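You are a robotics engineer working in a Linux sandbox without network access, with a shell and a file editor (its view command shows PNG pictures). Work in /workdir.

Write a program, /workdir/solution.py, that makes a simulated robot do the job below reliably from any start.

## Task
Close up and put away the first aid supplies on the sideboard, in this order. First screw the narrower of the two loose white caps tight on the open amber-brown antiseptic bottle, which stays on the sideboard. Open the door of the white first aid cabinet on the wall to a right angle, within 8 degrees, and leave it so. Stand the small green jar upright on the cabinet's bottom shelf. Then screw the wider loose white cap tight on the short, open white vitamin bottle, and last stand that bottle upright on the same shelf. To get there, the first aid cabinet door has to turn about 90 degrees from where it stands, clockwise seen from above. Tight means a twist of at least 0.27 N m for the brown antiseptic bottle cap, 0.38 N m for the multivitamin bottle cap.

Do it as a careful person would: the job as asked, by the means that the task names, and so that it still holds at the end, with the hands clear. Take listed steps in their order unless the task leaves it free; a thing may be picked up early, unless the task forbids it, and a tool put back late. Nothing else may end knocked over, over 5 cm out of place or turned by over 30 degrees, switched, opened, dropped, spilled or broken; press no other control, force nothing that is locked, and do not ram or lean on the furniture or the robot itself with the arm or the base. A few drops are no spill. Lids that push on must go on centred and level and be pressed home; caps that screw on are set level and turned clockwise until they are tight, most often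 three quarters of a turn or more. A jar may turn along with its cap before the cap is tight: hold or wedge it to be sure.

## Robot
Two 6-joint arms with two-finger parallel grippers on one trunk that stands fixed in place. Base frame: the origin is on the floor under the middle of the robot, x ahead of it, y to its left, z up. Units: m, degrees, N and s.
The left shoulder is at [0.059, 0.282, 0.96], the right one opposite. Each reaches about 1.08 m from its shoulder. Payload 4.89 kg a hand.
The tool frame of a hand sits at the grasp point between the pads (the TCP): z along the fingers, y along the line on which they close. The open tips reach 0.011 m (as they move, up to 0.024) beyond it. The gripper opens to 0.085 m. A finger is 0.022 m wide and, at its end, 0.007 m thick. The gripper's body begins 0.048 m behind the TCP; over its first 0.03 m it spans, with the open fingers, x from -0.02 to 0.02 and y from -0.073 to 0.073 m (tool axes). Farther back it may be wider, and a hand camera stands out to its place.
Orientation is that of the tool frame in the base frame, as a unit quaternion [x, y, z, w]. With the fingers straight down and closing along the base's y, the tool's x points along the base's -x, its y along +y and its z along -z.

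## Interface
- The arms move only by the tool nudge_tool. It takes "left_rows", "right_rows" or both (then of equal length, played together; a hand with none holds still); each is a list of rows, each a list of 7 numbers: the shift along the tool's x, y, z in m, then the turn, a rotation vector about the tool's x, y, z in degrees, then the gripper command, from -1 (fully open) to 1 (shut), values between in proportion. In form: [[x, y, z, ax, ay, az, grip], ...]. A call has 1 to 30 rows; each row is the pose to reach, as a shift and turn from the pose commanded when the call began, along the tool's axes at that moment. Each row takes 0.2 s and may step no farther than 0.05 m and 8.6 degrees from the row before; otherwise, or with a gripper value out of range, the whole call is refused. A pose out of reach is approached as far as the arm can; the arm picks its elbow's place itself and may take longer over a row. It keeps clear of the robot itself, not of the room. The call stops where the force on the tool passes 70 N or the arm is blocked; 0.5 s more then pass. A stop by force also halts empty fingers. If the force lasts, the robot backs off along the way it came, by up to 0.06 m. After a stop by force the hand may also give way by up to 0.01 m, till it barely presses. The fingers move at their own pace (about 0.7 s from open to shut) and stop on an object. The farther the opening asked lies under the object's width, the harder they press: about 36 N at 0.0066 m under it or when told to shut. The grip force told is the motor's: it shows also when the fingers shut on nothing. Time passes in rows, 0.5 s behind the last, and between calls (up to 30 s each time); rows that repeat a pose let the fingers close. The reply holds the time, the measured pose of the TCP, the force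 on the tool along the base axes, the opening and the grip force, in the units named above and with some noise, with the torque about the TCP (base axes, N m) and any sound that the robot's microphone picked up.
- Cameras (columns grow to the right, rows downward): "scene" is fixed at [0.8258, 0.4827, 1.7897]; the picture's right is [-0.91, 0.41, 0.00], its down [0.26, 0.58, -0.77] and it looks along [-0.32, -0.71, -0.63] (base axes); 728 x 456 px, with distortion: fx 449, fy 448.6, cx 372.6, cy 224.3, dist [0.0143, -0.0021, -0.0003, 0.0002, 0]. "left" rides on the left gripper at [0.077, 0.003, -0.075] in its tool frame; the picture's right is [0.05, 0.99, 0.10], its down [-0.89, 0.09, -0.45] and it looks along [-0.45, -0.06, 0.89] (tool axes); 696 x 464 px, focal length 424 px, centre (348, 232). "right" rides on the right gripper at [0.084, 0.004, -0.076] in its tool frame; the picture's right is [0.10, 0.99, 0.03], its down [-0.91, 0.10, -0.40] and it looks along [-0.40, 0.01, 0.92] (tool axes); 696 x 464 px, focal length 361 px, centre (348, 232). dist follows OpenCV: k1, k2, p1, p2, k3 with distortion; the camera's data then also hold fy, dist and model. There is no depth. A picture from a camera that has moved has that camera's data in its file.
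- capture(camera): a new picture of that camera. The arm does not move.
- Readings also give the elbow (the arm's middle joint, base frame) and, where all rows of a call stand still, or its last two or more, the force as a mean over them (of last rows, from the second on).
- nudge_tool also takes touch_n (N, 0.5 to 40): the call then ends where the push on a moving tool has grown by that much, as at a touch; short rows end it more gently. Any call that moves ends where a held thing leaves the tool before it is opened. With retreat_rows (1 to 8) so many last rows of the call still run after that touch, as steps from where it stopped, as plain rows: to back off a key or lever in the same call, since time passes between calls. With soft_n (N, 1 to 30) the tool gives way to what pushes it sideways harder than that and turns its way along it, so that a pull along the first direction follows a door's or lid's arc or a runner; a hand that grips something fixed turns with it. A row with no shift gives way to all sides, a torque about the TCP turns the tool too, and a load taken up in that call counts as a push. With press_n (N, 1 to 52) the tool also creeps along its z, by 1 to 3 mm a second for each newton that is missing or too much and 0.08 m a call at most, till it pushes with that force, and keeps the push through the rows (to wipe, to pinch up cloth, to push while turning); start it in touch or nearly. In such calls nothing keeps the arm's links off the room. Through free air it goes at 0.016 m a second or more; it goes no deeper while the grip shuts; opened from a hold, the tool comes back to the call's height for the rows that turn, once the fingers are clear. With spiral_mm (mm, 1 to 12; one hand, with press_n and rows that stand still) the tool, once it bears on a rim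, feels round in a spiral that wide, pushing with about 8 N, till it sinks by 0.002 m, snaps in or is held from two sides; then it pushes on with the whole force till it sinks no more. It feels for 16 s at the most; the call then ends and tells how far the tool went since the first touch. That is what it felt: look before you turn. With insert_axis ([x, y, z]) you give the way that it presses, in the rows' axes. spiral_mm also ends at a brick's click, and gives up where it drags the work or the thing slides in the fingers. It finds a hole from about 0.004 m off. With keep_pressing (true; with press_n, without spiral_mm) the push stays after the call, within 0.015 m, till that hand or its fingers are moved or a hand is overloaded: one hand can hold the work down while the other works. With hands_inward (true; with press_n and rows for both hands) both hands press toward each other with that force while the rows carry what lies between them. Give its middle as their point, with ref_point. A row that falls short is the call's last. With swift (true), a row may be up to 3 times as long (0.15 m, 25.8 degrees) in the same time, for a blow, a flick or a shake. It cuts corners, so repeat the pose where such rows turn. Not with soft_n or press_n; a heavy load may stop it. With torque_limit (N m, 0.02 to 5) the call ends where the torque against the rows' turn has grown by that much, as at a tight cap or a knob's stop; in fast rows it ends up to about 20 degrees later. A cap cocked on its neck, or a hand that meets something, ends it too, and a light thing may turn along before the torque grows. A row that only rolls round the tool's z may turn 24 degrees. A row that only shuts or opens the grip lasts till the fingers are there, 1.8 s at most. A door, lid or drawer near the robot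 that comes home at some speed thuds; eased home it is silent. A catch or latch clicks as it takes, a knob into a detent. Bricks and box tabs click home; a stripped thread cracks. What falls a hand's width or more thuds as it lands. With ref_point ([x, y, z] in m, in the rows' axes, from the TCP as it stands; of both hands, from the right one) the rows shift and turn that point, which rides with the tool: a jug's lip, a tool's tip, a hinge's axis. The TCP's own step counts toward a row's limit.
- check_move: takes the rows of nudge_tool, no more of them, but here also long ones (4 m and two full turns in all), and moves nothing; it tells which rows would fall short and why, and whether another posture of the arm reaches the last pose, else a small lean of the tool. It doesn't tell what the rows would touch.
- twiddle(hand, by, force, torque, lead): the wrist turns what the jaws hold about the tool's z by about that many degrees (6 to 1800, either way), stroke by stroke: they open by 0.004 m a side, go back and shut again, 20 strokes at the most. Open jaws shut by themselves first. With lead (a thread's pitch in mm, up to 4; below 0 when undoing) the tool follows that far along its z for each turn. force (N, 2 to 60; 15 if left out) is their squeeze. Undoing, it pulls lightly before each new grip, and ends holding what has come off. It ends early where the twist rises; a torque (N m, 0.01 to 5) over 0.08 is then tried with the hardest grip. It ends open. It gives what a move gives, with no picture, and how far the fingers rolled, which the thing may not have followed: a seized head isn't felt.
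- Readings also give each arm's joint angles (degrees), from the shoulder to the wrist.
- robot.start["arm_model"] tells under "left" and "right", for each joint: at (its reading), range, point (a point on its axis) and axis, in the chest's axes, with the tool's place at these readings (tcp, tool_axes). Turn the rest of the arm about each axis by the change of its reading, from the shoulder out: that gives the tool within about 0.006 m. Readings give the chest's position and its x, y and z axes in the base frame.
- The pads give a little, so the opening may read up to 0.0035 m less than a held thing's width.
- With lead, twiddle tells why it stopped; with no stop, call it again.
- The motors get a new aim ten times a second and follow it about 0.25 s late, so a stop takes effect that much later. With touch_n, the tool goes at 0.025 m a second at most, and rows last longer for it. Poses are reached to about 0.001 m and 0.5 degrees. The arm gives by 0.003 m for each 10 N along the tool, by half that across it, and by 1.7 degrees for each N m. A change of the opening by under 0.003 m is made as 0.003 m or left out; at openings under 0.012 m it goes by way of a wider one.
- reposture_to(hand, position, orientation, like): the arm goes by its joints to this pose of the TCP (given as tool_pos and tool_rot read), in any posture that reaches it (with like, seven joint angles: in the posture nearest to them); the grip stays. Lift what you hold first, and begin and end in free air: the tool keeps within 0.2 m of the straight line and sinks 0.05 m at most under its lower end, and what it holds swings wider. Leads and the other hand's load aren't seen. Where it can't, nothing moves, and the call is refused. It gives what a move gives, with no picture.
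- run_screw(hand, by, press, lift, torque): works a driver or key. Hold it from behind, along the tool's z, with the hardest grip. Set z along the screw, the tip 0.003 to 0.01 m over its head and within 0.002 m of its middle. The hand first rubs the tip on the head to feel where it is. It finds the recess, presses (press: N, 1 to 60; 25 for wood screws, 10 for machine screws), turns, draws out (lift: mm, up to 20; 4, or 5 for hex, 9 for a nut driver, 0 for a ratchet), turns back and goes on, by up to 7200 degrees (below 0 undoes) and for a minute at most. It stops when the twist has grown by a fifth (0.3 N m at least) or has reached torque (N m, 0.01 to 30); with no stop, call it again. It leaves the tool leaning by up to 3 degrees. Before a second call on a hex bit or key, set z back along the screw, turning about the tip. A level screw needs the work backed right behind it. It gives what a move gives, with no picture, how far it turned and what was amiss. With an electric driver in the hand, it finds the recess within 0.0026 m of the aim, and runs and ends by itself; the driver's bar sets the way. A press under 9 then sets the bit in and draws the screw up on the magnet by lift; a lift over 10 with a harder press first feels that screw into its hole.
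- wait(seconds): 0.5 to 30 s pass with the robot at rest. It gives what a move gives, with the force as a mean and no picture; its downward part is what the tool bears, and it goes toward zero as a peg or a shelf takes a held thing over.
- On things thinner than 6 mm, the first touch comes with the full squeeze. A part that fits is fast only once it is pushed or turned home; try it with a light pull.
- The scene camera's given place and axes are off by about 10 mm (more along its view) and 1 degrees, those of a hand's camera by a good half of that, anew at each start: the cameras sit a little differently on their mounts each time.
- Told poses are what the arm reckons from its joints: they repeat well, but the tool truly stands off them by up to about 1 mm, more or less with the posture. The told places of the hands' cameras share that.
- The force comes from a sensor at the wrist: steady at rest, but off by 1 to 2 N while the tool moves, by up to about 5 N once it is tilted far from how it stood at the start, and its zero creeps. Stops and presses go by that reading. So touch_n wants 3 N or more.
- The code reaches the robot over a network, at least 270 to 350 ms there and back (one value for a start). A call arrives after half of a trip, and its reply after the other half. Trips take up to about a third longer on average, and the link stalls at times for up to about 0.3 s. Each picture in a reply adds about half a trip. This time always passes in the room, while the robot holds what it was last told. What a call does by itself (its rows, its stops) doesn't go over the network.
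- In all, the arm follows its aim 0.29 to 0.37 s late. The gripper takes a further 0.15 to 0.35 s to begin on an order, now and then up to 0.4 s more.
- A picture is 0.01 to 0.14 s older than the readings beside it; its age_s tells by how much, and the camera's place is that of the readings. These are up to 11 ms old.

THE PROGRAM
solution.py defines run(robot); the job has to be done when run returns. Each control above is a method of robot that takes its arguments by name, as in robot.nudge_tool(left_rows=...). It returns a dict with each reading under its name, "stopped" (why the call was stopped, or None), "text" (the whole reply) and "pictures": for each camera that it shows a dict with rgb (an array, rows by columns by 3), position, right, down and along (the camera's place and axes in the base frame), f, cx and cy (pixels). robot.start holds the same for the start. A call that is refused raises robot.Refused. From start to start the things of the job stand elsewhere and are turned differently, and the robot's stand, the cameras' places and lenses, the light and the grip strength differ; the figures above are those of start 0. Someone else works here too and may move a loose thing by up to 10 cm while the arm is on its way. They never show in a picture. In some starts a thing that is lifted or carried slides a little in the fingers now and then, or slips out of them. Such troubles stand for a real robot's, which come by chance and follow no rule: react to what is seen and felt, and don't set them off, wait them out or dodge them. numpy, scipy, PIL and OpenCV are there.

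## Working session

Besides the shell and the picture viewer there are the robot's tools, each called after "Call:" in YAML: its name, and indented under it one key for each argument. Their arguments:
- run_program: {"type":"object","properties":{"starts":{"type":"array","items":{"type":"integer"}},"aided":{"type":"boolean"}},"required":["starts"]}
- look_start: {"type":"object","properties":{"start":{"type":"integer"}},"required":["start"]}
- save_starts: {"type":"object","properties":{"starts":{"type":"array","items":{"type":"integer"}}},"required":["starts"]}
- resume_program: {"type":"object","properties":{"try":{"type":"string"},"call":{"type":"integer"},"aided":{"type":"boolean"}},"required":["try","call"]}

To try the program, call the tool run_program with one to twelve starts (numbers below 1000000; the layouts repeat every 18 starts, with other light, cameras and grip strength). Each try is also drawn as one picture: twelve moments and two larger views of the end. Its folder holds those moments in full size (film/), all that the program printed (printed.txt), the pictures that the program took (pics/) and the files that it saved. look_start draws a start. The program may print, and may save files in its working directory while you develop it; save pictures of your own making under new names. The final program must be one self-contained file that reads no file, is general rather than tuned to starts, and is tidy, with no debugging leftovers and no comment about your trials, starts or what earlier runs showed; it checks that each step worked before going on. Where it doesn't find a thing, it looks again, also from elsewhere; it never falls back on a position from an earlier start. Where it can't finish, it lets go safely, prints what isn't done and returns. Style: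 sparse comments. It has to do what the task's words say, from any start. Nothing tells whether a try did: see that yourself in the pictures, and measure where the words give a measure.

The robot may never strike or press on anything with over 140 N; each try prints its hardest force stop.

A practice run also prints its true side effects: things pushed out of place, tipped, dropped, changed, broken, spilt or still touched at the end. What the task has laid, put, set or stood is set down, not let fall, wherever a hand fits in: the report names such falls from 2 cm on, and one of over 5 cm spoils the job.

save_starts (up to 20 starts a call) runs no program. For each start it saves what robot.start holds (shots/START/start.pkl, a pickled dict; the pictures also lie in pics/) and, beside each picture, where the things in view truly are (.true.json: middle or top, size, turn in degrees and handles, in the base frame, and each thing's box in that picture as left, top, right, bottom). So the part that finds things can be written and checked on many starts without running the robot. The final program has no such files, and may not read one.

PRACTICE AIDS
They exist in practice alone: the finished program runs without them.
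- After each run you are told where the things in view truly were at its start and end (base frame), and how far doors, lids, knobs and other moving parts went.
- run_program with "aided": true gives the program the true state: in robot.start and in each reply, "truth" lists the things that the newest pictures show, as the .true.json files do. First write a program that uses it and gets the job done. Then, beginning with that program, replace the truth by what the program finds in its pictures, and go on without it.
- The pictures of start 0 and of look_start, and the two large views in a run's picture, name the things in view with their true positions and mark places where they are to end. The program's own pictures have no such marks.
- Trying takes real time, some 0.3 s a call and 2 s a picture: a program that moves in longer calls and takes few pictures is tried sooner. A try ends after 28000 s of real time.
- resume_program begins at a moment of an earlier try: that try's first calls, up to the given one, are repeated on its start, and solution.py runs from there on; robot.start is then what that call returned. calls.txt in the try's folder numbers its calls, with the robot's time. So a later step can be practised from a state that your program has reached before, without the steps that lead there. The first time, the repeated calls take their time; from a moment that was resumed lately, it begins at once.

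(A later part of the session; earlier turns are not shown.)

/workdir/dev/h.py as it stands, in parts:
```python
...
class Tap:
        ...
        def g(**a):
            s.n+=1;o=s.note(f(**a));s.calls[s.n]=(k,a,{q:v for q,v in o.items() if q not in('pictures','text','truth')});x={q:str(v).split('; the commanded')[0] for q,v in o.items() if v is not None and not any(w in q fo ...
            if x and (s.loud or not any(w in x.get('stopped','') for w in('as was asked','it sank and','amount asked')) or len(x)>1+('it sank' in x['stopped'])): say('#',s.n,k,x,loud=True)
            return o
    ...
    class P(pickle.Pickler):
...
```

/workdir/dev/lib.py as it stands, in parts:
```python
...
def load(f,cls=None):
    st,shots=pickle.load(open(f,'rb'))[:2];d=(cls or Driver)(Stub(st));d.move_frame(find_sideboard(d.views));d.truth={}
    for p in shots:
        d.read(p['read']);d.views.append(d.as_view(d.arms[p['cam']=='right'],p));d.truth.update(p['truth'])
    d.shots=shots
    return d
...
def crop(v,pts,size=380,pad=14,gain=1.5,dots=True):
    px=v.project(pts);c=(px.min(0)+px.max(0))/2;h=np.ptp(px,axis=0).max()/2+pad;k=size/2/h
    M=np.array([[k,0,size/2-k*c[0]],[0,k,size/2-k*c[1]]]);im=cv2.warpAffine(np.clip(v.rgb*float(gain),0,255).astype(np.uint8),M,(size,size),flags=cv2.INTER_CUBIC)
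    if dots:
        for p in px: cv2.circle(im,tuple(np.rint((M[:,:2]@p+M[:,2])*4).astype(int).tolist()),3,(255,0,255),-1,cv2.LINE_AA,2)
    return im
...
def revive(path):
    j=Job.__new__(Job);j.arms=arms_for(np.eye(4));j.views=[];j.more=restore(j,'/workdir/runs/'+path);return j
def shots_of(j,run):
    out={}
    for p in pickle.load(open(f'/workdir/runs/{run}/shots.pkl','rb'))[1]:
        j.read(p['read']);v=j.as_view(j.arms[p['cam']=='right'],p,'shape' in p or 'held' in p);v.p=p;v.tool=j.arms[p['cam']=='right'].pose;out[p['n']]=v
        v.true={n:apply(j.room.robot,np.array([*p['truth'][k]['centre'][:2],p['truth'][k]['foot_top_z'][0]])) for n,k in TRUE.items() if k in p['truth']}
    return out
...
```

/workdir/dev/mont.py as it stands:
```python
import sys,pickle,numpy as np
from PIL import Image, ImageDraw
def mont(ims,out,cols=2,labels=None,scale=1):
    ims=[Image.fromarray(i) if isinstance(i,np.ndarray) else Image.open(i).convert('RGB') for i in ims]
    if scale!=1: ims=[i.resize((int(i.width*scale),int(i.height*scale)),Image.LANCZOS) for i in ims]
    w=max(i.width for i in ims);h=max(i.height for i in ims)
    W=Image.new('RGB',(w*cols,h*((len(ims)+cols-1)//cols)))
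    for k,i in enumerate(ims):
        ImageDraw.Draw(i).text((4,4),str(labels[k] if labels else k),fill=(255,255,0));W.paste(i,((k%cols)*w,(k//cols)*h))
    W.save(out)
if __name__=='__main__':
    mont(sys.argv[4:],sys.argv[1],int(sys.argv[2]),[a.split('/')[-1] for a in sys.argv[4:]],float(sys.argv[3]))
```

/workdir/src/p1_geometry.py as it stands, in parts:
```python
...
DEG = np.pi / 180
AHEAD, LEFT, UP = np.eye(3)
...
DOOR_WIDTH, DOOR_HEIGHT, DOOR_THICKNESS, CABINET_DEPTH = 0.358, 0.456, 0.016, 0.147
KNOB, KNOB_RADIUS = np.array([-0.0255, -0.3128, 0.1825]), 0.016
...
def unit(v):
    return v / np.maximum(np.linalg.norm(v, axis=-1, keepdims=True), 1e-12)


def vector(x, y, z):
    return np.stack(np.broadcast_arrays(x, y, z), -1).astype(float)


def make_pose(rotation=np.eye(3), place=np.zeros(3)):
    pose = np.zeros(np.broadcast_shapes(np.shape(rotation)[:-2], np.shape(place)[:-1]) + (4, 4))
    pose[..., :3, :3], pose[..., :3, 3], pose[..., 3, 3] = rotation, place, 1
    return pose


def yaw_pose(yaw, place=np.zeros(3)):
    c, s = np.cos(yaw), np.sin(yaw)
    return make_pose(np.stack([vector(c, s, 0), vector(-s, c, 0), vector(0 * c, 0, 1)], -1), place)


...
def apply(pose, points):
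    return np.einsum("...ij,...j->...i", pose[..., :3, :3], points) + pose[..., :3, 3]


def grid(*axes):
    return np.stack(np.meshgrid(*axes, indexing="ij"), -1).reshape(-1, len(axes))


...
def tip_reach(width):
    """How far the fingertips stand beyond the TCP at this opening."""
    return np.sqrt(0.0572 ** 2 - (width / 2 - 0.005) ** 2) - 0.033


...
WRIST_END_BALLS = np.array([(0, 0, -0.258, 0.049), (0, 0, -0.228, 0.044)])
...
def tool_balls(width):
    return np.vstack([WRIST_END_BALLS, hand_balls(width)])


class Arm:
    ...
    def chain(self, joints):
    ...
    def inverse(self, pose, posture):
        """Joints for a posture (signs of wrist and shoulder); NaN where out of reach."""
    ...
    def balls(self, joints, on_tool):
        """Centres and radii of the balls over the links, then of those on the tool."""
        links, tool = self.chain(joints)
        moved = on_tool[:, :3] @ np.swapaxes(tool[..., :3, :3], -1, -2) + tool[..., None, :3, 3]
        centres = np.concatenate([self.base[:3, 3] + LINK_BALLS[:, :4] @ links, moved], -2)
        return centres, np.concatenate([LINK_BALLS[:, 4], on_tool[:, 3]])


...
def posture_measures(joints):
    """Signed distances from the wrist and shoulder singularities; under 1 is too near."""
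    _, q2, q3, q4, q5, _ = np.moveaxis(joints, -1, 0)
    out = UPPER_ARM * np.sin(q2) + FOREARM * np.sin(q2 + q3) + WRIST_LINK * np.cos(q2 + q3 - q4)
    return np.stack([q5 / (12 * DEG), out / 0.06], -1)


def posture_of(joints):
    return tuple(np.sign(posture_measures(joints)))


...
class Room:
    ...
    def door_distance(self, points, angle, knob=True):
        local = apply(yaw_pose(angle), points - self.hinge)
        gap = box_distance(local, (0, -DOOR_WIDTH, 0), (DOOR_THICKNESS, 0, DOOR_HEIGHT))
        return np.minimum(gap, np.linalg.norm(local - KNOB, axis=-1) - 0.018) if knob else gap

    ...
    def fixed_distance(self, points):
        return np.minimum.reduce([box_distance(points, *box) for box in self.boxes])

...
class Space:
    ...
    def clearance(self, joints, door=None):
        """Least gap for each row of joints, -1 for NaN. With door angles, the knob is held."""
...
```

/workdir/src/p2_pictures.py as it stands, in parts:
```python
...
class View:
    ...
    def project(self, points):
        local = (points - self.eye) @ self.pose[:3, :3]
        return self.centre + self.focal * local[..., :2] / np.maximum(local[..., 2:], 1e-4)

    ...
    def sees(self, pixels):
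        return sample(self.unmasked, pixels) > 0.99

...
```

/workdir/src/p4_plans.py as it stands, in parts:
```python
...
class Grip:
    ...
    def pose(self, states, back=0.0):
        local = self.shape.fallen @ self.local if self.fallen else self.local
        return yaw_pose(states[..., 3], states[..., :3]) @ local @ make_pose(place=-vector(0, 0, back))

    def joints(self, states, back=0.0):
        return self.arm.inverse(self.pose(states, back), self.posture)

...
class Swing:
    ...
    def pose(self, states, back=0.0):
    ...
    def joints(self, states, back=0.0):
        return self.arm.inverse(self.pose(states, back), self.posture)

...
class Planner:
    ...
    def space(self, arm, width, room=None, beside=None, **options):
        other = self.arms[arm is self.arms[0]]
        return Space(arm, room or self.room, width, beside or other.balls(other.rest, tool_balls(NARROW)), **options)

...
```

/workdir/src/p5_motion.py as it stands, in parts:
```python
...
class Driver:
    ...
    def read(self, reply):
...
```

Call:
run_program:
  starts: [306,307,308,309,310,311,312,313,314,315,316,317]
  aided: true

```text
start 306: the program ran to its end; ended at 813 s after 221 calls; force stops 0; side effects: none; picture: runs/029_start306/film.png
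truly, at the start (base frame, m): brown antiseptic bottle middle [0.723, -0.474, 0.866], turned -115.0 degrees; first aid cabinet door middle [0.687, -0.573, 1.35], turned to 0.0 degrees (shut 0.0, open 105.0); green balm jar middle [0.66, -0.35, 0.825], turned 37.0 degrees; multivitamin bottle middle [0.433, -0.542, 0.848], turned -169.0 degrees
truly, at the end (base frame, m): brown antiseptic bottle middle [0.723, -0.474, 0.866], turned -116.0 degrees; first aid cabinet door middle [0.652, -0.314, 1.35], turned to 92.9 degrees (shut 0.0, open 105.0); green balm jar middle [0.724, -0.599, 1.157], turned -14.0 degrees; bottom first aid cabinet shelf top [0.745, -0.618, 1.132], turned -128.0 degrees; multivitamin bottle middle [0.662, -0.683, 1.18], turned -168.0 degrees
truly, parts that move: first aid cabinet door turns from 0 (shut) to 105 (open) degrees: 0 at the start, 0 to 92.9 on the way, 92.9 at the end; kitchen scale tare button slides from 0 (shut) to 2 (open) mm: -0 at the start, -0 to -0 on the way, -0 at the end; surface cleaner bottle trigger turns from 0 (shut) to 20 (open) degrees: -0 at the start, -0 to -0 on the way, -0 at the end; right sideboard door turns from 0 (shut) to 108 (open) degrees: 0 at the start, 0 to 0 on the way, 0 at the end
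DONE 9 cpu 141

start 307: the program ran to its end; ended at 605 s after 186 calls; force stops 0; side effects: none; picture: runs/029_start307/film.png
truly, at the start (base frame, m): brown antiseptic bottle middle [0.873, -0.108, 0.872], turned 160.0 degrees; first aid cabinet door middle [0.874, -0.007, 1.355], turned to 0.0 degrees (shut 0.0, open 105.0); green balm jar middle [0.714, 0.15, 0.831], turned 96.0 degrees; multivitamin bottle middle [0.645, 0.087, 0.854], turned -95.0 degrees
truly, at the end (base frame, m): brown antiseptic bottle middle [0.875, -0.11, 0.872], turned 160.0 degrees; first aid cabinet door middle [0.697, 0.182, 1.355], turned to 92.2 degrees (shut 0.0, open 105.0); green balm jar middle [0.92, -0.001, 1.163], turned 12.0 degrees; bottom first aid cabinet shelf top [0.947, -0.01, 1.138], turned -93.0 degrees; multivitamin bottle middle [0.919, -0.092, 1.186], turned -95.0 degrees
truly, parts that move: first aid cabinet door turns from 0 (shut) to 105 (open) degrees: 0 at the start, 0 to 92.2 on the way, 92.2 at the end; kitchen scale tare button slides from 0 (shut) to 2 (open) mm: -0 at the start, -0 to -0 on the way, -0 at the end; surface cleaner bottle trigger turns from 0 (shut) to 20 (open) degrees: -0 at the start, -0 to -0 on the way, -0 at the end; right sideboard door turns from 0 (shut) to 108 (open) degrees: 0 at the start, 0 to 0 on the way, 0 at the end
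DONE 9 cpu 89

start 308: the program ran to its end; ended at 658 s after 188 calls; force stops 0; side effects: none; picture: runs/029_start308/film.png
truly, at the start (base frame, m): brown antiseptic bottle middle [0.819, 0.035, 0.862], turned -31.0 degrees; first aid cabinet door middle [0.881, -0.126, 1.345], turned to 0.0 degrees (shut 0.0, open 105.0); green balm jar middle [0.727, 0.06, 0.821], turned 96.0 degrees; multivitamin bottle middle [0.642, -0.261, 0.844], turned -15.0 degrees
truly, at the end (base frame, m): brown antiseptic bottle middle [0.82, 0.036, 0.862], turned -31.0 degrees; first aid cabinet door middle [0.713, 0.07, 1.345], turned to 91.6 degrees (shut 0.0, open 105.0); green balm jar middle [0.919, -0.219, 1.153], turned 96.0 degrees; bottom first aid cabinet shelf top [0.954, -0.133, 1.128], turned -96.0 degrees; multivitamin bottle middle [0.932, -0.13, 1.176], turned 31.0 degrees
truly, parts that move: first aid cabinet door turns from 0 (shut) to 105 (open) degrees: 0 at the start, 0 to 91.6 on the way, 91.6 at the end; kitchen scale tare button slides from 0 (shut) to 2 (open) mm: -0 at the start, -0 to -0 on the way, -0 at the end; surface cleaner bottle trigger turns from 0 (shut) to 20 (open) degrees: -0 at the start, -0 to -0 on the way, -0 at the end; right sideboard door turns from 0 (shut) to 108 (open) degrees: 0 at the start, 0 to 0 on the way, 0 at the end
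DONE 9 cpu 100

start 309: the program ran to its end; ended at 611 s after 176 calls; force stops 0; side effects: none; picture: runs/029_start309/film.png
truly, at the start (base frame, m): brown antiseptic bottle middle [0.84, 0.097, 0.871], turned -32.0 degrees; first aid cabinet door middle [0.851, 0.089, 1.355], turned to 0.0 degrees (shut 0.0, open 105.0); green balm jar middle [0.666, 0.225, 0.83], turned 99.0 degrees; multivitamin bottle middle [0.624, 0.066, 0.853], turned 93.0 degrees
truly, at the end (base frame, m): brown antiseptic bottle middle [0.84, 0.097, 0.871], turned -30.0 degrees; first aid cabinet door middle [0.643, 0.243, 1.355], turned to 91.8 degrees (shut 0.0, open 105.0); green balm jar middle [0.896, 0.104, 1.162], turned 120.0 degrees; bottom first aid cabinet shelf top [0.924, 0.099, 1.137], turned -83.0 degrees; multivitamin bottle middle [0.91, 0.016, 1.185], turned 101.0 degrees
truly, parts that move: first aid cabinet door turns from 0 (shut) to 105 (open) degrees: 0 at the start, 0 to 91.8 on the way, 91.8 at the end; kitchen scale tare button slides from 0 (shut) to 2 (open) mm: -0 at the start, -0 to -0 on the way, -0 at the end; surface cleaner bottle trigger turns from 0 (shut) to 20 (open) degrees: -0 at the start, -0 to -0 on the way, -0 at the end; right sideboard door turns from 0 (shut) to 108 (open) degrees: 0 at the start, 0 to 0 on the way, 0 at the end
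DONE 9 cpu 99

start 310: the program ran to its end; ended at 699 s after 195 calls; force stops 0; side effects: none; picture: runs/029_start310/film.png
truly, at the start (base frame, m): brown antiseptic bottle middle [0.846, -0.088, 0.861], turned 143.0 degrees; first aid cabinet door middle [0.877, -0.15, 1.344], turned to 0.0 degrees (shut 0.0, open 105.0); green balm jar middle [0.765, -0.026, 0.82], turned 65.0 degrees; multivitamin bottle middle [0.631, -0.276, 0.843], turned 15.0 degrees
truly, at the end (base frame, m): brown antiseptic bottle middle [0.846, -0.087, 0.861], turned 140.0 degrees; first aid cabinet door middle [0.706, 0.042, 1.344], turned to 91.2 degrees (shut 0.0, open 105.0); green balm jar middle [0.916, -0.233, 1.152], turned 74.0 degrees; bottom first aid cabinet shelf top [0.95, -0.156, 1.127], turned -95.0 degrees; multivitamin bottle middle [0.928, -0.152, 1.175], turned 37.0 degrees
truly, parts that move: first aid cabinet door turns from 0 (shut) to 105 (open) degrees: 0 at the start, 0 to 91.2 on the way, 91.2 at the end; kitchen scale tare button slides from 0 (shut) to 2 (open) mm: -0 at the start, -0 to -0 on the way, -0 at the end; surface cleaner bottle trigger turns from 0 (shut) to 20 (open) degrees: -0 at the start, -0 to -0 on the way, -0 at the end; top sideboard drawer slides from 0 (shut) to 308 (open) mm: 0 at the start, 0 to 0 on the way, 0 at the end; right sideboard door turns from 0 (shut) to 108 (open) degrees: 0 at the start, 0 to 0 on the way, 0 at the end
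DONE 9 cpu 98

start 311: the program ran to its end; ended at 686 s after 190 calls; force stops 0; side effects: none; picture: runs/029_start311/film.png
truly, at the start (base frame, m): brown antiseptic bottle middle [0.88, -0.17, 0.859], turned 68.0 degrees; first aid cabinet door middle [0.804, -0.007, 1.343], turned to 0.0 degrees (shut 0.0, open 105.0); green balm jar middle [0.681, 0.118, 0.818], turned 105.0 degrees; multivitamin bottle middle [0.567, -0.084, 0.841], turned 14.0 degrees
truly, at the end (base frame, m): brown antiseptic bottle middle [0.881, -0.17, 0.859], turned 73.0 degrees; first aid cabinet door middle [0.612, 0.169, 1.343], turned to 92.6 degrees (shut 0.0, open 105.0); green balm jar middle [0.849, -0.095, 1.15], turned 106.0 degrees; bottom first aid cabinet shelf top [0.877, -0.005, 1.126], turned -89.0 degrees; multivitamin bottle middle [0.853, -0.005, 1.173], turned 22.0 degrees
truly, parts that move: first aid cabinet door turns from 0 (shut) to 105 (open) degrees: 0 at the start, 0 to 92.6 on the way, 92.6 at the end; kitchen scale tare button slides from 0 (shut) to 2 (open) mm: -0 at the start, -0 to -0 on the way, -0 at the end; surface cleaner bottle trigger turns from 0 (shut) to 20 (open) degrees: -0 at the start, -0 to -0 on the way, -0 at the end; right sideboard door turns from 0 (shut) to 108 (open) degrees: 0 at the start, 0 to 0 on the way, 0 at the end
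DONE 9 cpu 105

start 312: the program ran to its end; ended at 1743 s after 396 calls; force stops 0; side effects: pill bottle tipped; tablet tipped; tablet tipped; tablet tipped; tablet tipped; tablet was pushed out of place; picture: runs/029_start312/film.png
truly, at the start (base frame, m): brown antiseptic bottle middle [0.718, 0.515, 0.873], turned -124.0 degrees; first aid cabinet door middle [0.661, 0.541, 1.357], turned to 0.0 degrees (shut 0.0, open 105.0); green balm jar middle [0.482, 0.54, 0.832], turned 129.0 degrees; multivitamin bottle middle [0.5, 0.364, 0.855], turned 74.0 degrees
truly, at the end (base frame, m): brown antiseptic bottle middle [0.718, 0.516, 0.873], turned -124.0 degrees; first aid cabinet door middle [0.418, 0.543, 1.357], turned to 85.1 degrees (shut 0.0, open 105.0); green balm jar middle [0.747, 0.509, 1.164], turned 34.0 degrees; bottom first aid cabinet shelf top [0.717, 0.588, 1.139], turned -50.0 degrees; balm jar lid middle [0.747, 0.509, 1.186], turned 34.0 degrees
truly, parts that move: first aid cabinet door turns from 0 (shut) to 105 (open) degrees: 0 at the start, 0 to 90.9 on the way, 85.1 at the end; kitchen scale tare button slides from 0 (shut) to 2 (open) mm: -0 at the start, -0 to -0 on the way, -0 at the end; surface cleaner bottle trigger turns from 0 (shut) to 20 (open) degrees: -0 at the start, -0 to -0 on the way, -0 at the end; right sideboard door turns from 0 (shut) to 108 (open) degrees: 0 at the start, 0 to 0 on the way, 0 at the end
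TROUBLE # 174 it found no way there; nothing moved
# 277 nudge_tool {'stopped': 'stopped in row 8 (left hand): the arm was blocked (forearm on something outside)', 'the left forearm leant on something, up to 77 
# 280 nudge_tool {'stopped': 'stopped in row 7 (left hand): the arm was blocked (forearm on something outside)', 'the left forearm leant on something, up to 65 
# 281 nudge_tool {'heard': 'thud'}
# 282 nudge_tool {'heard': 'thud'}
TROUBLE # 282 stopped in row 8 (left hand): the arm was blocked (forearm on something outside); the commanded pose is now the measured one
TROUBLE # 314 the vitamin bottle is not to be seen
TROUBLE # 347 the vitamin bottle is not to be seen
TROUBLE # 366 the left arm finds no free way
TROUBLE # 396 the vitamin bottle is not to be seen
<run_path>.Trouble: the vitamin bottle is not to be seen

FAILED 8 cpu 339

start 313: the program ran to its end; ended at 1296 s after 317 calls; force stops 0; side effects: none; picture: runs/029_start313/film.png
truly, at the start (base frame, m): brown antiseptic bottle middle [0.59, -0.678, 0.867], turned 39.0 degrees; first aid cabinet door middle [0.536, -0.703, 1.35], turned to 0.0 degrees (shut 0.0, open 105.0); green balm jar middle [0.546, -0.511, 0.826], turned 40.0 degrees; multivitamin bottle middle [0.241, -0.655, 0.849], turned 117.0 degrees
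truly, at the end (base frame, m): brown antiseptic bottle middle [0.589, -0.681, 0.867], turned 36.0 degrees; first aid cabinet door middle [0.546, -0.446, 1.35], turned to 91.3 degrees (shut 0.0, open 105.0); green balm jar middle [0.569, -0.733, 1.158], turned 39.0 degrees; bottom first aid cabinet shelf top [0.585, -0.757, 1.133], turned -139.0 degrees; multivitamin bottle middle [0.504, -0.797, 1.181], turned 27.0 degrees; lid middle [0.503, -0.829, 1.33], turned -142.0 degrees; body butter jar middle [0.503, -0.829, 1.306], turned -142.0 degrees; multivitamin bottle cap middle [0.504, -0.797, 1.223], turned 77.0 degrees; cold relief box middle [0.523, -0.811, 1.462], turned -141.0 degrees; vitamin D bottle cap middle [0.585, -0.757, 1.372], turned -140.0 degrees; vitamin D bottle middle [0.585, -0.757, 1.33], turned -140.0 degrees; balm jar lid middle [0.569, -0.733, 1.18], turned 39.0 degrees; paracetamol box middle [0.647, -0.704, 1.462], turned -139.0 degrees
truly, parts that move: first aid cabinet door turns from 0 (shut) to 105 (open) degrees: 0 at the start, 0 to 91.3 on the way, 91.3 at the end; kitchen scale tare button slides from 0 (shut) to 2 (open) mm: -0 at the start, -0 to -0 on the way, -0 at the end; surface cleaner bottle trigger turns from 0 (shut) to 20 (open) degrees: -0 at the start, -0 to -0 on the way, -0 at the end; right sideboard door turns from 0 (shut) to 108 (open) degrees: 0 at the start, 0 to 0 on the way, 0 at the end; top sideboard drawer slides from 0 (shut) to 308 (open) mm: 0 at the start, 0 to 0 on the way, 0 at the end
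# 123 nudge_tool {'stopped': 'stopped in row 12 (right hand): the arm was blocked (upper arm on something outside)', 'the right upper arm leant on something, up
# 124 nudge_tool {'the right upper arm leant on something, up to 18 N': ''}
TROUBLE # 124 stopped in row 12 (right hand): the arm was blocked (upper arm on something outside); the commanded pose is now the measured one
# 165 nudge_tool {'stopped': 'stopped in row 12 (right hand): the arm was blocked (upper arm on something outside)', 'the right upper arm leant on something, up
# 166 nudge_tool {'the right upper arm leant on something, up to 35 N': ''}
TROUBLE # 166 stopped in row 12 (right hand): the arm was blocked (upper arm on something outside); the commanded pose is now the measured one
DONE 9 cpu 230

start 314: the program ran to its end; ended at 626 s after 177 calls; force stops 0; side effects: none; picture: runs/029_start314/film.png
truly, at the start (base frame, m): brown antiseptic bottle middle [0.893, 0.163, 0.871], turned -145.0 degrees; first aid cabinet door middle [0.894, 0.023, 1.355], turned to 0.0 degrees (shut 0.0, open 105.0); green balm jar middle [0.741, 0.135, 0.83], turned 85.0 degrees; multivitamin bottle middle [0.649, -0.147, 0.853], turned 165.0 degrees
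truly, at the end (base frame, m): brown antiseptic bottle middle [0.892, 0.163, 0.871], turned -151.0 degrees; first aid cabinet door middle [0.701, 0.197, 1.355], turned to 92.3 degrees (shut 0.0, open 105.0); green balm jar middle [0.94, -0.064, 1.162], turned 100.0 degrees; bottom first aid cabinet shelf top [0.967, 0.026, 1.137], turned -88.0 degrees; multivitamin bottle middle [0.942, 0.026, 1.185], turned -170.0 degrees
truly, parts that move: first aid cabinet door turns from 0 (shut) to 105 (open) degrees: 0 at the start, 0 to 92.3 on the way, 92.3 at the end; kitchen scale tare button slides from 0 (shut) to 2 (open) mm: -0 at the start, -0 to -0 on the way, -0 at the end; surface cleaner bottle trigger turns from 0 (shut) to 20 (open) degrees: -0 at the start, -0 to -0 on the way, -0 at the end; right sideboard door turns from 0 (shut) to 108 (open) degrees: 0 at the start, 0 to 0 on the way, 0 at the end
DONE 9 cpu 95

start 315: the program did not end by itself; ended at 483 s after 145 calls; force stops 0; side effects: none; picture: runs/029_start315/film.png
truly, at the start (base frame, m): brown antiseptic bottle middle [0.759, -0.104, 0.864], turned 61.0 degrees; first aid cabinet door middle [0.804, -0.131, 1.348], turned to 0.0 degrees (shut 0.0, open 105.0); green balm jar middle [0.642, 0.058, 0.823], turned 66.0 degrees; multivitamin bottle middle [0.733, -0.275, 0.846], turned 176.0 degrees
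truly, at the end (base frame, m): brown antiseptic bottle middle [0.76, -0.104, 0.864], turned 61.0 degrees; first aid cabinet door middle [0.633, 0.063, 1.348], turned to 91.8 degrees (shut 0.0, open 105.0); green balm jar middle [0.645, 0.058, 0.823], turned 65.0 degrees; bottom first aid cabinet shelf top [0.877, -0.137, 1.13], turned -95.0 degrees; multivitamin bottle middle [0.733, -0.275, 0.846], turned 176.0 degrees; brown antiseptic bottle cap middle [0.76, -0.104, 0.926], turned -31.0 degrees; multivitamin bottle cap middle [0.615, -0.159, 0.807], turned 118.0 degrees; balm jar lid middle [0.645, 0.058, 0.845], turned 65.0 degrees; box of plasters middle [0.886, -0.029, 1.183], turned -94.0 degrees; lid middle [0.867, -0.244, 1.328], turned -98.0 degrees; lid middle [0.882, -0.116, 0.928], turned -158.0 degrees; vitamin D bottle middle [0.886, -0.029, 1.328], turned -94.0 degrees; medicine bottle middle [0.882, -0.116, 0.866], turned -158.0 degrees
truly, parts that move: first aid cabinet door turns from 0 (shut) to 105 (open) degrees: 0 at the start, 0 to 91.8 on the way, 91.8 at the end; kitchen scale tare button slides from 0 (shut) to 2 (open) mm: -0 at the start, -0 to -0 on the way, -0 at the end; surface cleaner bottle trigger turns from 0 (shut) to 20 (open) degrees: -0 at the start, -0 to -0 on the way, -0 at the end; top sideboard drawer slides from 0 (shut) to 308 (open) mm: 0 at the start, 0 to 0 on the way, 0 at the end
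TROUBLE # 119 the green jar has slipped

start 316: the program ran to its end; ended at 1507 s after 357 calls; force stops 0; side effects: none; picture: runs/029_start316/film.png
truly, at the start (base frame, m): brown antiseptic bottle middle [0.574, 0.656, 0.874], turned -99.0 degrees; first aid cabinet door middle [0.63, 0.618, 1.357], turned to 0.0 degrees (shut 0.0, open 105.0); green balm jar middle [0.402, 0.61, 0.833], turned 143.0 degrees; multivitamin bottle middle [0.503, 0.48, 0.856], turned 45.0 degrees
truly, at the end (base frame, m): brown antiseptic bottle middle [0.572, 0.658, 0.874], turned -96.0 degrees; first aid cabinet door middle [0.368, 0.614, 1.357], turned to 93.6 degrees (shut 0.0, open 105.0); green balm jar middle [0.727, 0.581, 1.165], turned 31.0 degrees; bottom first aid cabinet shelf top [0.681, 0.67, 1.14], turned -45.0 degrees; multivitamin bottle middle [0.605, 0.3, 0.856], turned -1.0 degrees; multivitamin bottle cap middle [0.605, 0.3, 0.898], turned -177.0 degrees; balm jar lid middle [0.727, 0.581, 1.187], turned 31.0 degrees
truly, parts that move: first aid cabinet door turns from 0 (shut) to 105 (open) degrees: 0 at the start, 0 to 93.6 on the way, 93.6 at the end; kitchen scale tare button slides from 0 (shut) to 2 (open) mm: -0 at the start, -0 to -0 on the way, -0 at the end; surface cleaner bottle trigger turns from 0 (shut) to 20 (open) degrees: -0 at the start, -0 to -0 on the way, -0 at the end; top sideboard drawer slides from 0 (shut) to 308 (open) mm: 0 at the start, 0 to 0 on the way, 0 at the end; right sideboard door turns from 0 (shut) to 108 (open) degrees: 0 at the start, 0 to 0 on the way, 0 at the end; second socket switch turns from -7 (shut) to 7 (open) degrees: 7 at the start, 7 to 7 on the way, 7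 at the end
# 202 nudge_tool {'the left tool went since the first touch': '[0.0005, -0.0007, 0.0001]'}
TROUBLE # 226 no free way was found
TROUBLE # 263 no free way was found
TROUBLE # 295 no free way was found
TROUBLE # 327 no free way was found
TROUBLE # 357 no free way was found
<run_path>.Trouble: no free way was found

FAILED 8 cpu 234

start 317: the program ran to its end; ended at 716 s after 225 calls; force stops 0; side effects: none; picture: runs/029_start317/film.png
truly, at the start (base frame, m): brown antiseptic bottle middle [0.805, 0.063, 0.859], turned -22.0 degrees; first aid cabinet door middle [0.815, -0.075, 1.343], turned to 0.0 degrees (shut 0.0, open 105.0); green balm jar middle [0.68, 0.047, 0.818], turned 82.0 degrees; multivitamin bottle middle [0.71, -0.073, 0.841], turned -47.0 degrees
truly, at the end (base frame, m): brown antiseptic bottle middle [0.805, 0.061, 0.859], turned -20.0 degrees; first aid cabinet door middle [0.639, 0.115, 1.343], turned to 92.0 degrees (shut 0.0, open 105.0); green balm jar middle [0.861, -0.083, 1.15], turned 88.0 degrees; bottom first aid cabinet shelf top [0.888, -0.079, 1.125], turned -94.0 degrees; multivitamin bottle middle [0.859, -0.165, 1.173], turned -38.0 degrees
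truly, parts that move: first aid cabinet door turns from 0 (shut) to 105 (open) degrees: 0 at the start, 0 to 92 on the way, 92 at the end; kitchen scale tare button slides from 0 (shut) to 2 (open) mm: -0 at the start, -0 to -0 on the way, -0 at the end; surface cleaner bottle trigger turns from 0 (shut) to 20 (open) degrees: -0 at the start, -0 to -0 on the way, -0 at the end; top sideboard drawer slides from 0 (shut) to 308 (open) mm: 0 at the start, 0 to 0 on the way, 0 at the end; right sideboard door turns from 0 (shut) to 108 (open) degrees: 0 at the start, 0 to 0 on the way, 0 at the end
DONE 9 cpu 102
```

```bash
cd /workdir; ls runs/029_start315/ | tr '\n' ' '; tail -5 runs/029_start315/printed.txt | cut -c1-200; tail -3 runs/029_start315/calls.txt | cut -c1-200; grep -vE "^held|^sight|^lower|^touch|^spiral" runs/029_start312/log.txt | sed -n '8,32p' | cut -c1-230; free -m | head -2
```

```text
calls.txt film film.png k0.pkl k1.pkl k2.pkl k3.pkl k4.pkl k5.pkl pics printed.txt solution.py t119.pkl TROUBLE # 119 the green jar has slipped
143 477.7 s capture
144 481.9 s nudge_tool
145 482.3 s capture
kept k2 call 105 t 362
plan S:l(1, 1) p48- y100>70 [-0.21 0.19] d0.18 | l(1, 1) p37- y70>6 [-0.09 0.18] d0.12
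kept k3 call 120 t 427
swing left (1, 1) False [[0.0, 0.0], [57.0, 42.0]]
angle 58.5 [-0.74 -0.05 0.5 ]
swing right (1, 1) True [[58.0, -56.0], [91.0, -35.0]]
angle 91.2 [-0.74 -0.05 0.5 ]
kept k4 call 139 t 516
shelf [-0.5 0.2 0.43] [(np.float64(-0.112), np.float64(-0.036))]
kept k5 call 141 t 523
plan l(1, 1) p37- y70>6 [-0.09 0.17] d0.12
kept k6 call 170 t 646
plan l(-1, 1) p15+ y-10>-30 [-0.38 0.07] d0.14 | r(1, 1) p70- y70>90 [-0.38 0.07] d0.11 | r(1, 1) p90- y20>-80 [-0.38 0.07] d0.00
TROUBLE # 174 it found no way there; nothing moved
kept t174 call 174 t 680
angle 91.2 [-0.74 -0.05 0.5 ]
things [('anti', [-113, 192, 0], np.float64(1.3)), ('vita', [-377, 215, 0], np.float64(0.6)), ('wide', [-296, 143, 0], np.float64(0.9)), ('gree', [-95, 169, 332], np.float64(0.5))]
fallen []
plan l(-1, 1) p8+ y-10>-30 [-0.38 0.07] d0.14 | r(1, 1) p70- y70>90 [-0.38 0.07] d0.11 | r(1, 1) p90- y30>-90 [-0.38 0.07] d0.00
tight 271 0.0823 1.08
kept k7 call 253 t 994
plan l(1, 1) p28- y-30>6 [-0.09 0.26] d0.35
# 277 nudge_tool {'stopped': 'stopped in row 8 (left hand): the arm was blocked (forearm on something outside)', 'the left forearm leant on something, up to 77 N': ''}
# 280 nudge_tool {'stopped': 'stopped in row 7 (left hand): the arm was blocked (forearm on something outside)', 'the left forearm leant on something, up to 65 N': ''}
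# 281 nudge_tool {'heard': 'thud'}
               total        used        free      shared  buff/cache   available
Mem:            3984         333        3420          13         457        3650
```

```bash
cd /workdir/dev && grep -n "def why" -A14 lib.py | cut -c1-220; cat > t30.py <<'E'
from lib import *
def show(run,st,calls):
    j=revive(f'{run}/{st}.pkl');R=pickle.load(open(f'/workdir/runs/{run}/rec.pkl','rb'));print(run,'door',j.room.door/DEG)
    for n in calls:
        if n not in R: continue
        k,a,o=R[n];j.read(o);arm=j.arms['right_rows' in a or a.get('hand')=='right']
        print(n,k,arm.name,len(a.get(arm.name+'_rows',[])),(arm.joints/DEG).round(),arm.pose[:3,3].round(3),j.space(arm,arm.width).clearance(arm.joints[None]).round(3),o['stopped'] and o['stopped'][:20])
    return j
if __name__=='__main__':
    show('029_start312','k7',range(270,283));show('029_start312','k6',range(170,175));show('029_start313','k3',range(118,125))
E
python3 t30.py;  grep -E "^swing|^angle" ../runs/029_start313/log.txt
```

```text
61:def why(sp,q):
62-    if not np.isfinite(q).all(): return 'ik'
63-    own=tool_balls(sp.width);c,r=sp.arm.balls(q,own if sp.load is None else np.vstack([own,sp.load]));R=sp.room
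64-    G={f'box{i}':box_distance(c,*b) for i,b in enumerate(R.boxes)};G.update(loose=R.loose_distance(c),trunk=R.trunk_distance(c)-.01,door=R.door_distance(c,R.door))
65-    if sp.other is not None: G['other']=(cdist(c,sp.other[0])-sp.other[1]).min(1)-GUARD
66-    k=min(G,key=lambda k:(G[k]-r).min());return f'{k}/b{(G[k]-r).argmin()}:{(G[k]-r).min()*1e3:.0f}'
029_start312 door 91.20000000000003
270 nudge_tool left 7 [ 23. -12.  87. 136.  37. -34.] [-0.755 -0.024  0.686] [0.063] None
271 nudge_tool left 7 [ 23. -16.  82. 128.  28. -39.] [-0.812  0.036  0.759] [0.056] None
272 nudge_tool left 26 [-14. -29.  79. 127.  27. -46.] [-0.626  0.127  0.851] [0.062] None
273 nudge_tool left 12 [-44. -31.  78. 134.  30. -44.] [-0.468  0.208  0.879] [0.053] None
274 reposture_to left 0 [-23. -34.  82. 139.  65. -39.] [-0.486  0.232  0.872] [0.071] None
275 nudge_tool left 23 [-21. -41.  96. 124.  84. -18.] [-0.442  0.289  0.704] [0.04] None
276 nudge_tool left 23 [-12. -44. 114. 121.  82.  10.] [-0.471  0.241  0.517] [0.072] None
277 nudge_tool left 23 [  1. -35. 115. 134. 102.  20.] [-0.437  0.219  0.511] [0.015] stopped in row 8 (le
279 wait left 0 [  1. -35. 115. 134. 102.  20.] [-0.437  0.219  0.511] [0.015] None
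280 nudge_tool left 27 [ 11. -31. 118. 144. 100.  16.] [-0.477  0.15   0.488] [0.006] stopped in row 7 (le
281 nudge_tool left 1 [ 11. -31. 118. 144. 100.  16.] [-0.478  0.149  0.488] [0.006] None
282 nudge_tool left 8 [ 14. -37. 115. 134. 103.  18.] [-0.523  0.186  0.526] [0.043] None
029_start312 door 91.20000000000002
171 nudge_tool left 26 [-82. -42.  66. -27.  13. -83.] [-0.505  0.197  0.717] [0.043] None
172 reposture_to left 0 [-46. -32.  63.  -6.  18. -82.] [-0.622  0.18   0.727] [0.048] None
173 nudge_tool left 17 [ 26. -11.  66.  41.  14. -65.] [-0.886  0.093  0.713] [0.069] None
029_start313 door 0.0
118 nudge_tool right 15 [-50. -25.  92. 116.  16. -58.] [-0.359  0.434  0.728] [0.05] None
119 reposture_to right 0 [-60. -20.  75.  89. -15. -47.] [-0.376  0.392  0.892] [0.072] None
120 nudge_tool right 22 [-84.   9.  72. 111. -66. -46.] [-0.179  0.012  0.883] [0.036] None
121 nudge_tool right 21 [-86.  33.  93. 216. -57. -90.] [-0.231  0.079  0.383] [0.034] None
122 nudge_tool right 10 [-85.  29. 101. 220. -56. -90.] [-0.264  0.112  0.382] [0.003] None
123 nudge_tool right 23 [-84.  24. 108. 223. -59. -90.] [-0.311  0.139  0.383] [0.03] stopped in row 12 (r
124 nudge_tool right 6 [-84.  29. 101. 220. -60. -90.] [-0.277  0.109  0.382] [0.003] None
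swing right (1, 1) False [[0.0, 0.0], [29.0, 14.0]]
angle 27.4 [-0.44 0.21 0.52]
swing right (-1, 1) True [[27.0, -42.0], [91.0, 14.0]]
angle 31.6 [-0.51 0.23 0.51]
angle 29.6 [-0.84 -0.06 0.41]
swing right (-1, 1) True [[30.0, -35.0], [91.0, 14.0]]
angle 34.3 [-0.88 -0.09 0.47]
angle 33.9 [-0.55 0.19 0.53]
swing right (1, 1) True [[34.0, -21.0], [91.0, 14.0]]
angle 93.6 [-0.37 -0.01 0.52]
angle 91.2 [-0.39 -0.09 0.52]
```

```bash
cd /workdir/dev && cat > t31.py <<'E'
from t30 import *
def detail(run,st,n):
    j=show(run,st,[n]);R=pickle.load(open(f'/workdir/runs/{run}/rec.pkl','rb'));k,a,o=R[n];arm=j.arms['right_rows' in a]
    c,r=arm.balls(arm.joints,tool_balls(.05));print(why(j.space(arm,.05),arm.joints),'base',arm.base[:3,3],'hinge',j.room.hinge,'elbow',apply(j.room.robot,np.array(o[arm.name+'_elbow'])))
    return j,arm,c,r
j,arm,c,r=detail('029_start312','k7',277);g=j.room.door_distance(c,j.room.door)-r;print(np.c_[c,g][14:27:2])
j,arm,c,r=detail('029_start313','k3',123);g=j.room.door_distance(c,31*DEG)-r;print(np.c_[c,g,j.room.fixed_distance(c)-r][[0,2,3,4,5,13]])
print(j.room.robot[:3,3],np.arctan2(j.room.robot[1,0],j.room.robot[0,0])/DEG)
E
python3 t31.py; ls ../runs/029_start313/film | head -20 | tr '\n' ' '; grep -E "^(123|165) " ../runs/029_start313/calls.txt | cut -c1-100
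```

```text
029_start312 door 91.20000000000003
277 nudge_tool left 23 [  1. -35. 115. 134. 102.  20.] [-0.437  0.219  0.511] [0.015] stopped in row 8 (le
door/b25:15 base [-0.6792  0.5396  0.1528] hinge [-0.147   0.4277  0.322 ] elbow [-0.8693  0.6942  0.5008]
[[-0.8603  0.686   0.5026  0.393 ]
 [-0.8094  0.6423  0.5147  0.3262]
 [-0.7585  0.5985  0.5268  0.2596]
 [-0.7076  0.5548  0.5388  0.1933]
 [-0.6567  0.511   0.5509  0.1276]
 [-0.6057  0.4673  0.563   0.0638]
 [-0.5947  0.4209  0.5699  0.0445]]
029_start313 door 0.0
123 nudge_tool right 23 [-84.  24. 108. 223. -59. -90.] [-0.311  0.139  0.383] [0.03] stopped in row 12 (r
door/b37:30 base [-0.6661  0.0739  0.16  ] hinge [-0.147   0.428   0.3219] elbow [-0.5195 -0.0196  0.5482]
[[-0.6661  0.0739  0.16    0.2967  0.2353]
 [-0.5829  0.1927  0.16    0.2336  0.1868]
 [-0.4408  0.0932  0.548   0.0409  0.2378]
 [-0.478   0.04    0.548   0.1036  0.2841]
 [-0.5067 -0.001   0.548   0.1556  0.324 ]
 [-0.4632  0.1004  0.4975  0.0775  0.2762]]
[-1.0217  0.3053 -0.7998] 48.816004145146145
00_0s.png 01_43s.png 02_75s.png 03_157s.png 04_202s.png 05_286s.png 06_360s.png 07_528s.png 08_674s.png 09_930s.png 10_1120s.png 11_1296s.png 123 451.3 s nudge_tool
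165 662.8 s nudge_tool
```

View /workdir/runs/029_start313/film.png

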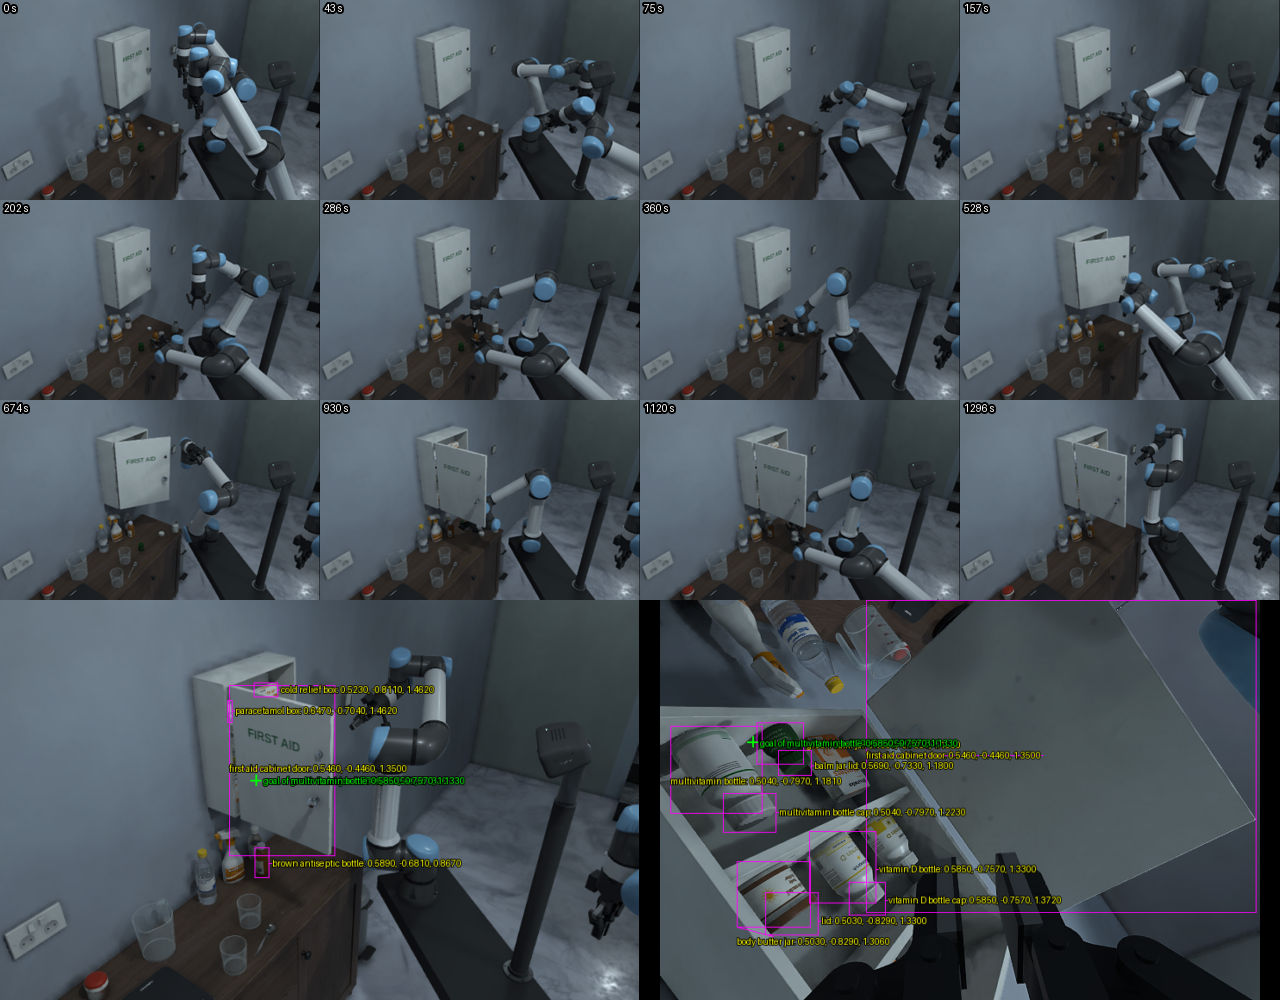

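```bash
cd /workdir/dev && cat > t31.py <<'E'
from t30 import *
def detail(run,st,n,rng,push=False):
    j=revive(f'{run}/{st}.pkl');R=pickle.load(open(f'/workdir/runs/{run}/rec.pkl','rb'));k,a,o=R[n];arm=j.arms['right_rows' in a];j.read(R[max(m for m in R if m<n)][2])
    rows=np.array(a[arm.name+'_rows']);P=arm.pose@make_pose(Rotation.from_rotvec(rows[:,3:6],degrees=True).as_matrix(),rows[:,:3]);Q=arm.inverse(P,posture_of(arm.joints));print(run,n)
    for i in rng:
        ang=j.room.door
        if push:
            tip=apply(P[i],tip_reach(0)*UP)-j.room.hinge;ang=np.arctan2(-tip[0],-tip[1])+np.arcsin(.022/np.hypot(*tip[:2]))
        c,r=arm.balls(Q[i],WRIST_END_BALLS);g=j.room.door_distance(c,ang)-r
        pts=apply(yaw_pose(-ang,j.room.hinge),np.vstack([grid([0,.016],[-DOOR_WIDTH],np.linspace(0,DOOR_HEIGHT,200)),KNOB]));p=pts[(cdist(pts,c)-r-np.r_[np.zeros(400),.018][:,None]).min(1).argmin()]
        L=arm.chain(Q[i])[0];b=g.argmin();o=arm.base[:3,3]+(L[0] if b>=14 else 0);ax=unit(L[int(b>=14)]);d=p-o
        print(i+1,round(ang/DEG,1),'ball',b,round(g.min()*1e3),'along/inward/side',np.round([d@ax,d@L[2],d@np.cross(ax,L[2])],3),p.round(3))
detail('029_start312','k7',277,range(3,11));detail('029_start312','k7',280,range(1,9));detail('029_start313','k3',123,range(7,15),1);detail('029_start313','k3',165,range(7,15),1)
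E
python3 t31.py
```

```text
029_start312 277
4 91.2 ball 25 21 along/inward/side [ 0.459 -0.021  0.014] [-0.505  0.435  0.572]
5 91.2 ball 25 7 along/inward/side [ 0.445 -0.025  0.008] [-0.505  0.435  0.567]
6 91.2 ball 25 -6 along/inward/side [ 0.431 -0.027  0.004] [-0.505  0.435  0.56 ]
7 91.2 ball 25 -18 along/inward/side [ 0.416 -0.029  0.002] [-0.505  0.435  0.553]
8 91.2 ball 25 -29 along/inward/side [ 0.402 -0.03  -0.   ] [-0.505  0.435  0.547]
9 91.2 ball 25 -40 along/inward/side [ 0.398 -0.017  0.001] [-0.505  0.419  0.537]
10 91.2 ball 25 -40 along/inward/side [ 0.384 -0.016  0.   ] [-0.505  0.419  0.531]
11 91.2 ball 25 -33 along/inward/side [ 0.371 -0.015  0.002] [-0.505  0.419  0.521]
029_start312 280
2 91.2 ball 25 10 along/inward/side [ 0.442 -0.039  0.008] [-0.505  0.435  0.563]
3 91.2 ball 25 6 along/inward/side [ 0.435 -0.044  0.005] [-0.505  0.435  0.556]
4 91.2 ball 25 3 along/inward/side [ 0.426 -0.049  0.003] [-0.505  0.435  0.549]
5 91.2 ball 25 0 along/inward/side [ 0.429 -0.042  0.002] [-0.505  0.419  0.542]
6 91.2 ball 25 -3 along/inward/side [ 0.42  -0.046  0.   ] [-0.505  0.419  0.535]
7 91.2 ball 25 -5 along/inward/side [ 0.411 -0.05  -0.001] [-0.505  0.419  0.528]
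8 91.2 ball 25 -5 along/inward/side [ 0.402 -0.054 -0.001] [-0.505  0.419  0.521]
9 91.2 ball 25 -3 along/inward/side [ 0.393 -0.057 -0.001] [-0.505  0.419  0.515]
029_start313 123
8 37.7 ball 3 19 along/inward/side [ 0.439  0.229 -0.031] [-0.366  0.145  0.549]
9 39.3 ball 3 17 along/inward/side [ 0.437  0.229 -0.027] [-0.374  0.151  0.551]
10 40.8 ball 3 15 along/inward/side [ 0.436  0.228 -0.024] [-0.381  0.157  0.553]
11 42.3 ball 3 14 along/inward/side [ 0.433  0.228 -0.021] [-0.388  0.163  0.553]
12 43.9 ball 3 14 along/inward/side [ 0.432  0.229 -0.018] [-0.395  0.17   0.556]
13 45.4 ball 3 14 along/inward/side [ 0.431  0.229 -0.015] [-0.402  0.177  0.558]
14 46.9 ball 3 13 along/inward/side [ 0.434  0.226 -0.027] [-0.398  0.172  0.558]
15 48.4 ball 3 15 along/inward/side [ 0.434  0.228 -0.025] [-0.404  0.178  0.562]
029_start313 165
8 39.6 ball 3 22 along/inward/side [ 0.436  0.234 -0.029] [-0.375  0.152  0.553]
9 41.1 ball 3 20 along/inward/side [ 0.435  0.233 -0.025] [-0.382  0.158  0.556]
10 42.6 ball 3 19 along/inward/side [ 0.434  0.233 -0.022] [-0.389  0.164  0.558]
11 44.1 ball 3 18 along/inward/side [ 0.431  0.233 -0.019] [-0.396  0.171  0.558]
12 45.6 ball 3 18 along/inward/side [ 0.431  0.233 -0.016] [-0.403  0.177  0.56 ]
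13 47.0 ball 3 18 along/inward/side [ 0.431  0.234 -0.013] [-0.409  0.184  0.562]
14 48.5 ball 3 17 along/inward/side [ 0.433  0.23  -0.026] [-0.405  0.179  0.562]
15 50.0 ball 3 19 along/inward/side [ 0.432  0.233 -0.024] [-0.411  0.185  0.565]
```

```bash
cd /workdir/dev && sed -i 's/^detail(.*//' t31.py && sed -i "s/,p.round(3))/,'knob',np.round([(k:=pts[-1]-o)@ax,k@L[2],k@np.cross(ax,L[2])],3),'elbow in door',apply(yaw_pose(ang),c[3]-j.room.hinge).round(3))/" t31.py && cat >> t31.py <<'E'
detail('029_start313','k3',123,range(8,13,2),1);detail('029_start313','k3',165,range(8,13,2),1)
R=pickle.load(open(f'/workdir/runs/029_start312/rec.pkl','rb'))
for n in range(258,276):
    if n in R: k,a,o=R[n];print(n,k,np.round(o['left_joint angles']).astype(int),posture_measures(np.delete(o['left_joint angles'],2)*DEG).round(1),np.round(a.get('like',0)))
j=revive('029_start313/k0.pkl');V=shots_of(j,'029_start313');ims=[]
for n,v in V.items():
    t=v.p['truth']['first aid cabinet door'];P=apply(yaw_pose(-t['now']*DEG,j.room.hinge),KNOB+vector(0,0,[-.05,.2]))
    if v.sees(v.project(P)).all() and t['now']<50: ims.append(crop(v,P,400,dots=False))
cv2.imwrite('/workdir/view/a.png',np.hstack(ims[:3])[...,::-1])
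E
python3 t31.py
```

```text
029_start313 123
9 39.3 ball 3 17 along/inward/side [ 0.437  0.229 -0.027] knob [ 0.386  0.276 -0.026] elbow in door [-0.023 -0.444  0.229]
11 42.3 ball 3 14 along/inward/side [ 0.433  0.228 -0.021] knob [ 0.381  0.277 -0.023] elbow in door [-0.01  -0.444  0.232]
13 45.4 ball 3 14 along/inward/side [ 0.431  0.229 -0.015] knob [ 0.376  0.279 -0.02 ] elbow in door [ 0.003 -0.444  0.236]
029_start313 165
9 41.1 ball 3 20 along/inward/side [ 0.435  0.233 -0.025] knob [ 0.379  0.281 -0.024] elbow in door [-0.018 -0.448  0.234]
11 44.1 ball 3 18 along/inward/side [ 0.431  0.233 -0.019] knob [ 0.375  0.282 -0.021] elbow in door [-0.006 -0.448  0.237]
13 47.0 ball 3 18 along/inward/side [ 0.431  0.234 -0.013] knob [ 0.371  0.284 -0.019] elbow in door [ 0.007 -0.448  0.24 ]
258 nudge_tool [ 17  33   0 144 236 114  13] [9.5 5.1] 0
260 nudge_tool [ 12  41   0 136 237 110  11] [9.1 5.8] 0
261 nudge_tool [ 12  41   0 136 237 110  11] [9.1 5.8] 0
263 nudge_tool [ 13  27   0 137 224 110  11] [9.1 5.8] 0
264 nudge_tool [ 19  13   0 127 193  92   0] [7.7 6.8] 0
265 nudge_tool [ 20   8   0 118 181  80  -7] [6.7 7.2] 0
266 nudge_tool [ 20   3   0 111 171  70 -13] [5.8 7.3] 0
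267 nudge_tool [ 21  -1   0 105 162  62 -18] [5.2 7.1] 0
268 nudge_tool [ 22  -4   0  99 154  54 -23] [4.5 6.8] 0
269 nudge_tool [ 22  -8   0  93 145  45 -28] [3.7 6.3] 0
270 nudge_tool [ 23 -12   0  87 136  37 -34] [3.  5.6] 0
271 nudge_tool [ 23 -16   0  82 128  28 -39] [2.4 4.8] 0
272 nudge_tool [-14 -29   0  79 127  27 -46] [2.3 2. ] 0
273 nudge_tool [-44 -31   0  78 134  30 -44] [2.5 1.2] 0
274 reposture_to [-23 -34   0  82 139  65 -39] [5.4 0.9] [-69. -44.   0.  82. 131.  19. -37.]
275 nudge_tool [-21 -41   0  96 124  84 -18] [7.  1.4] 0
```

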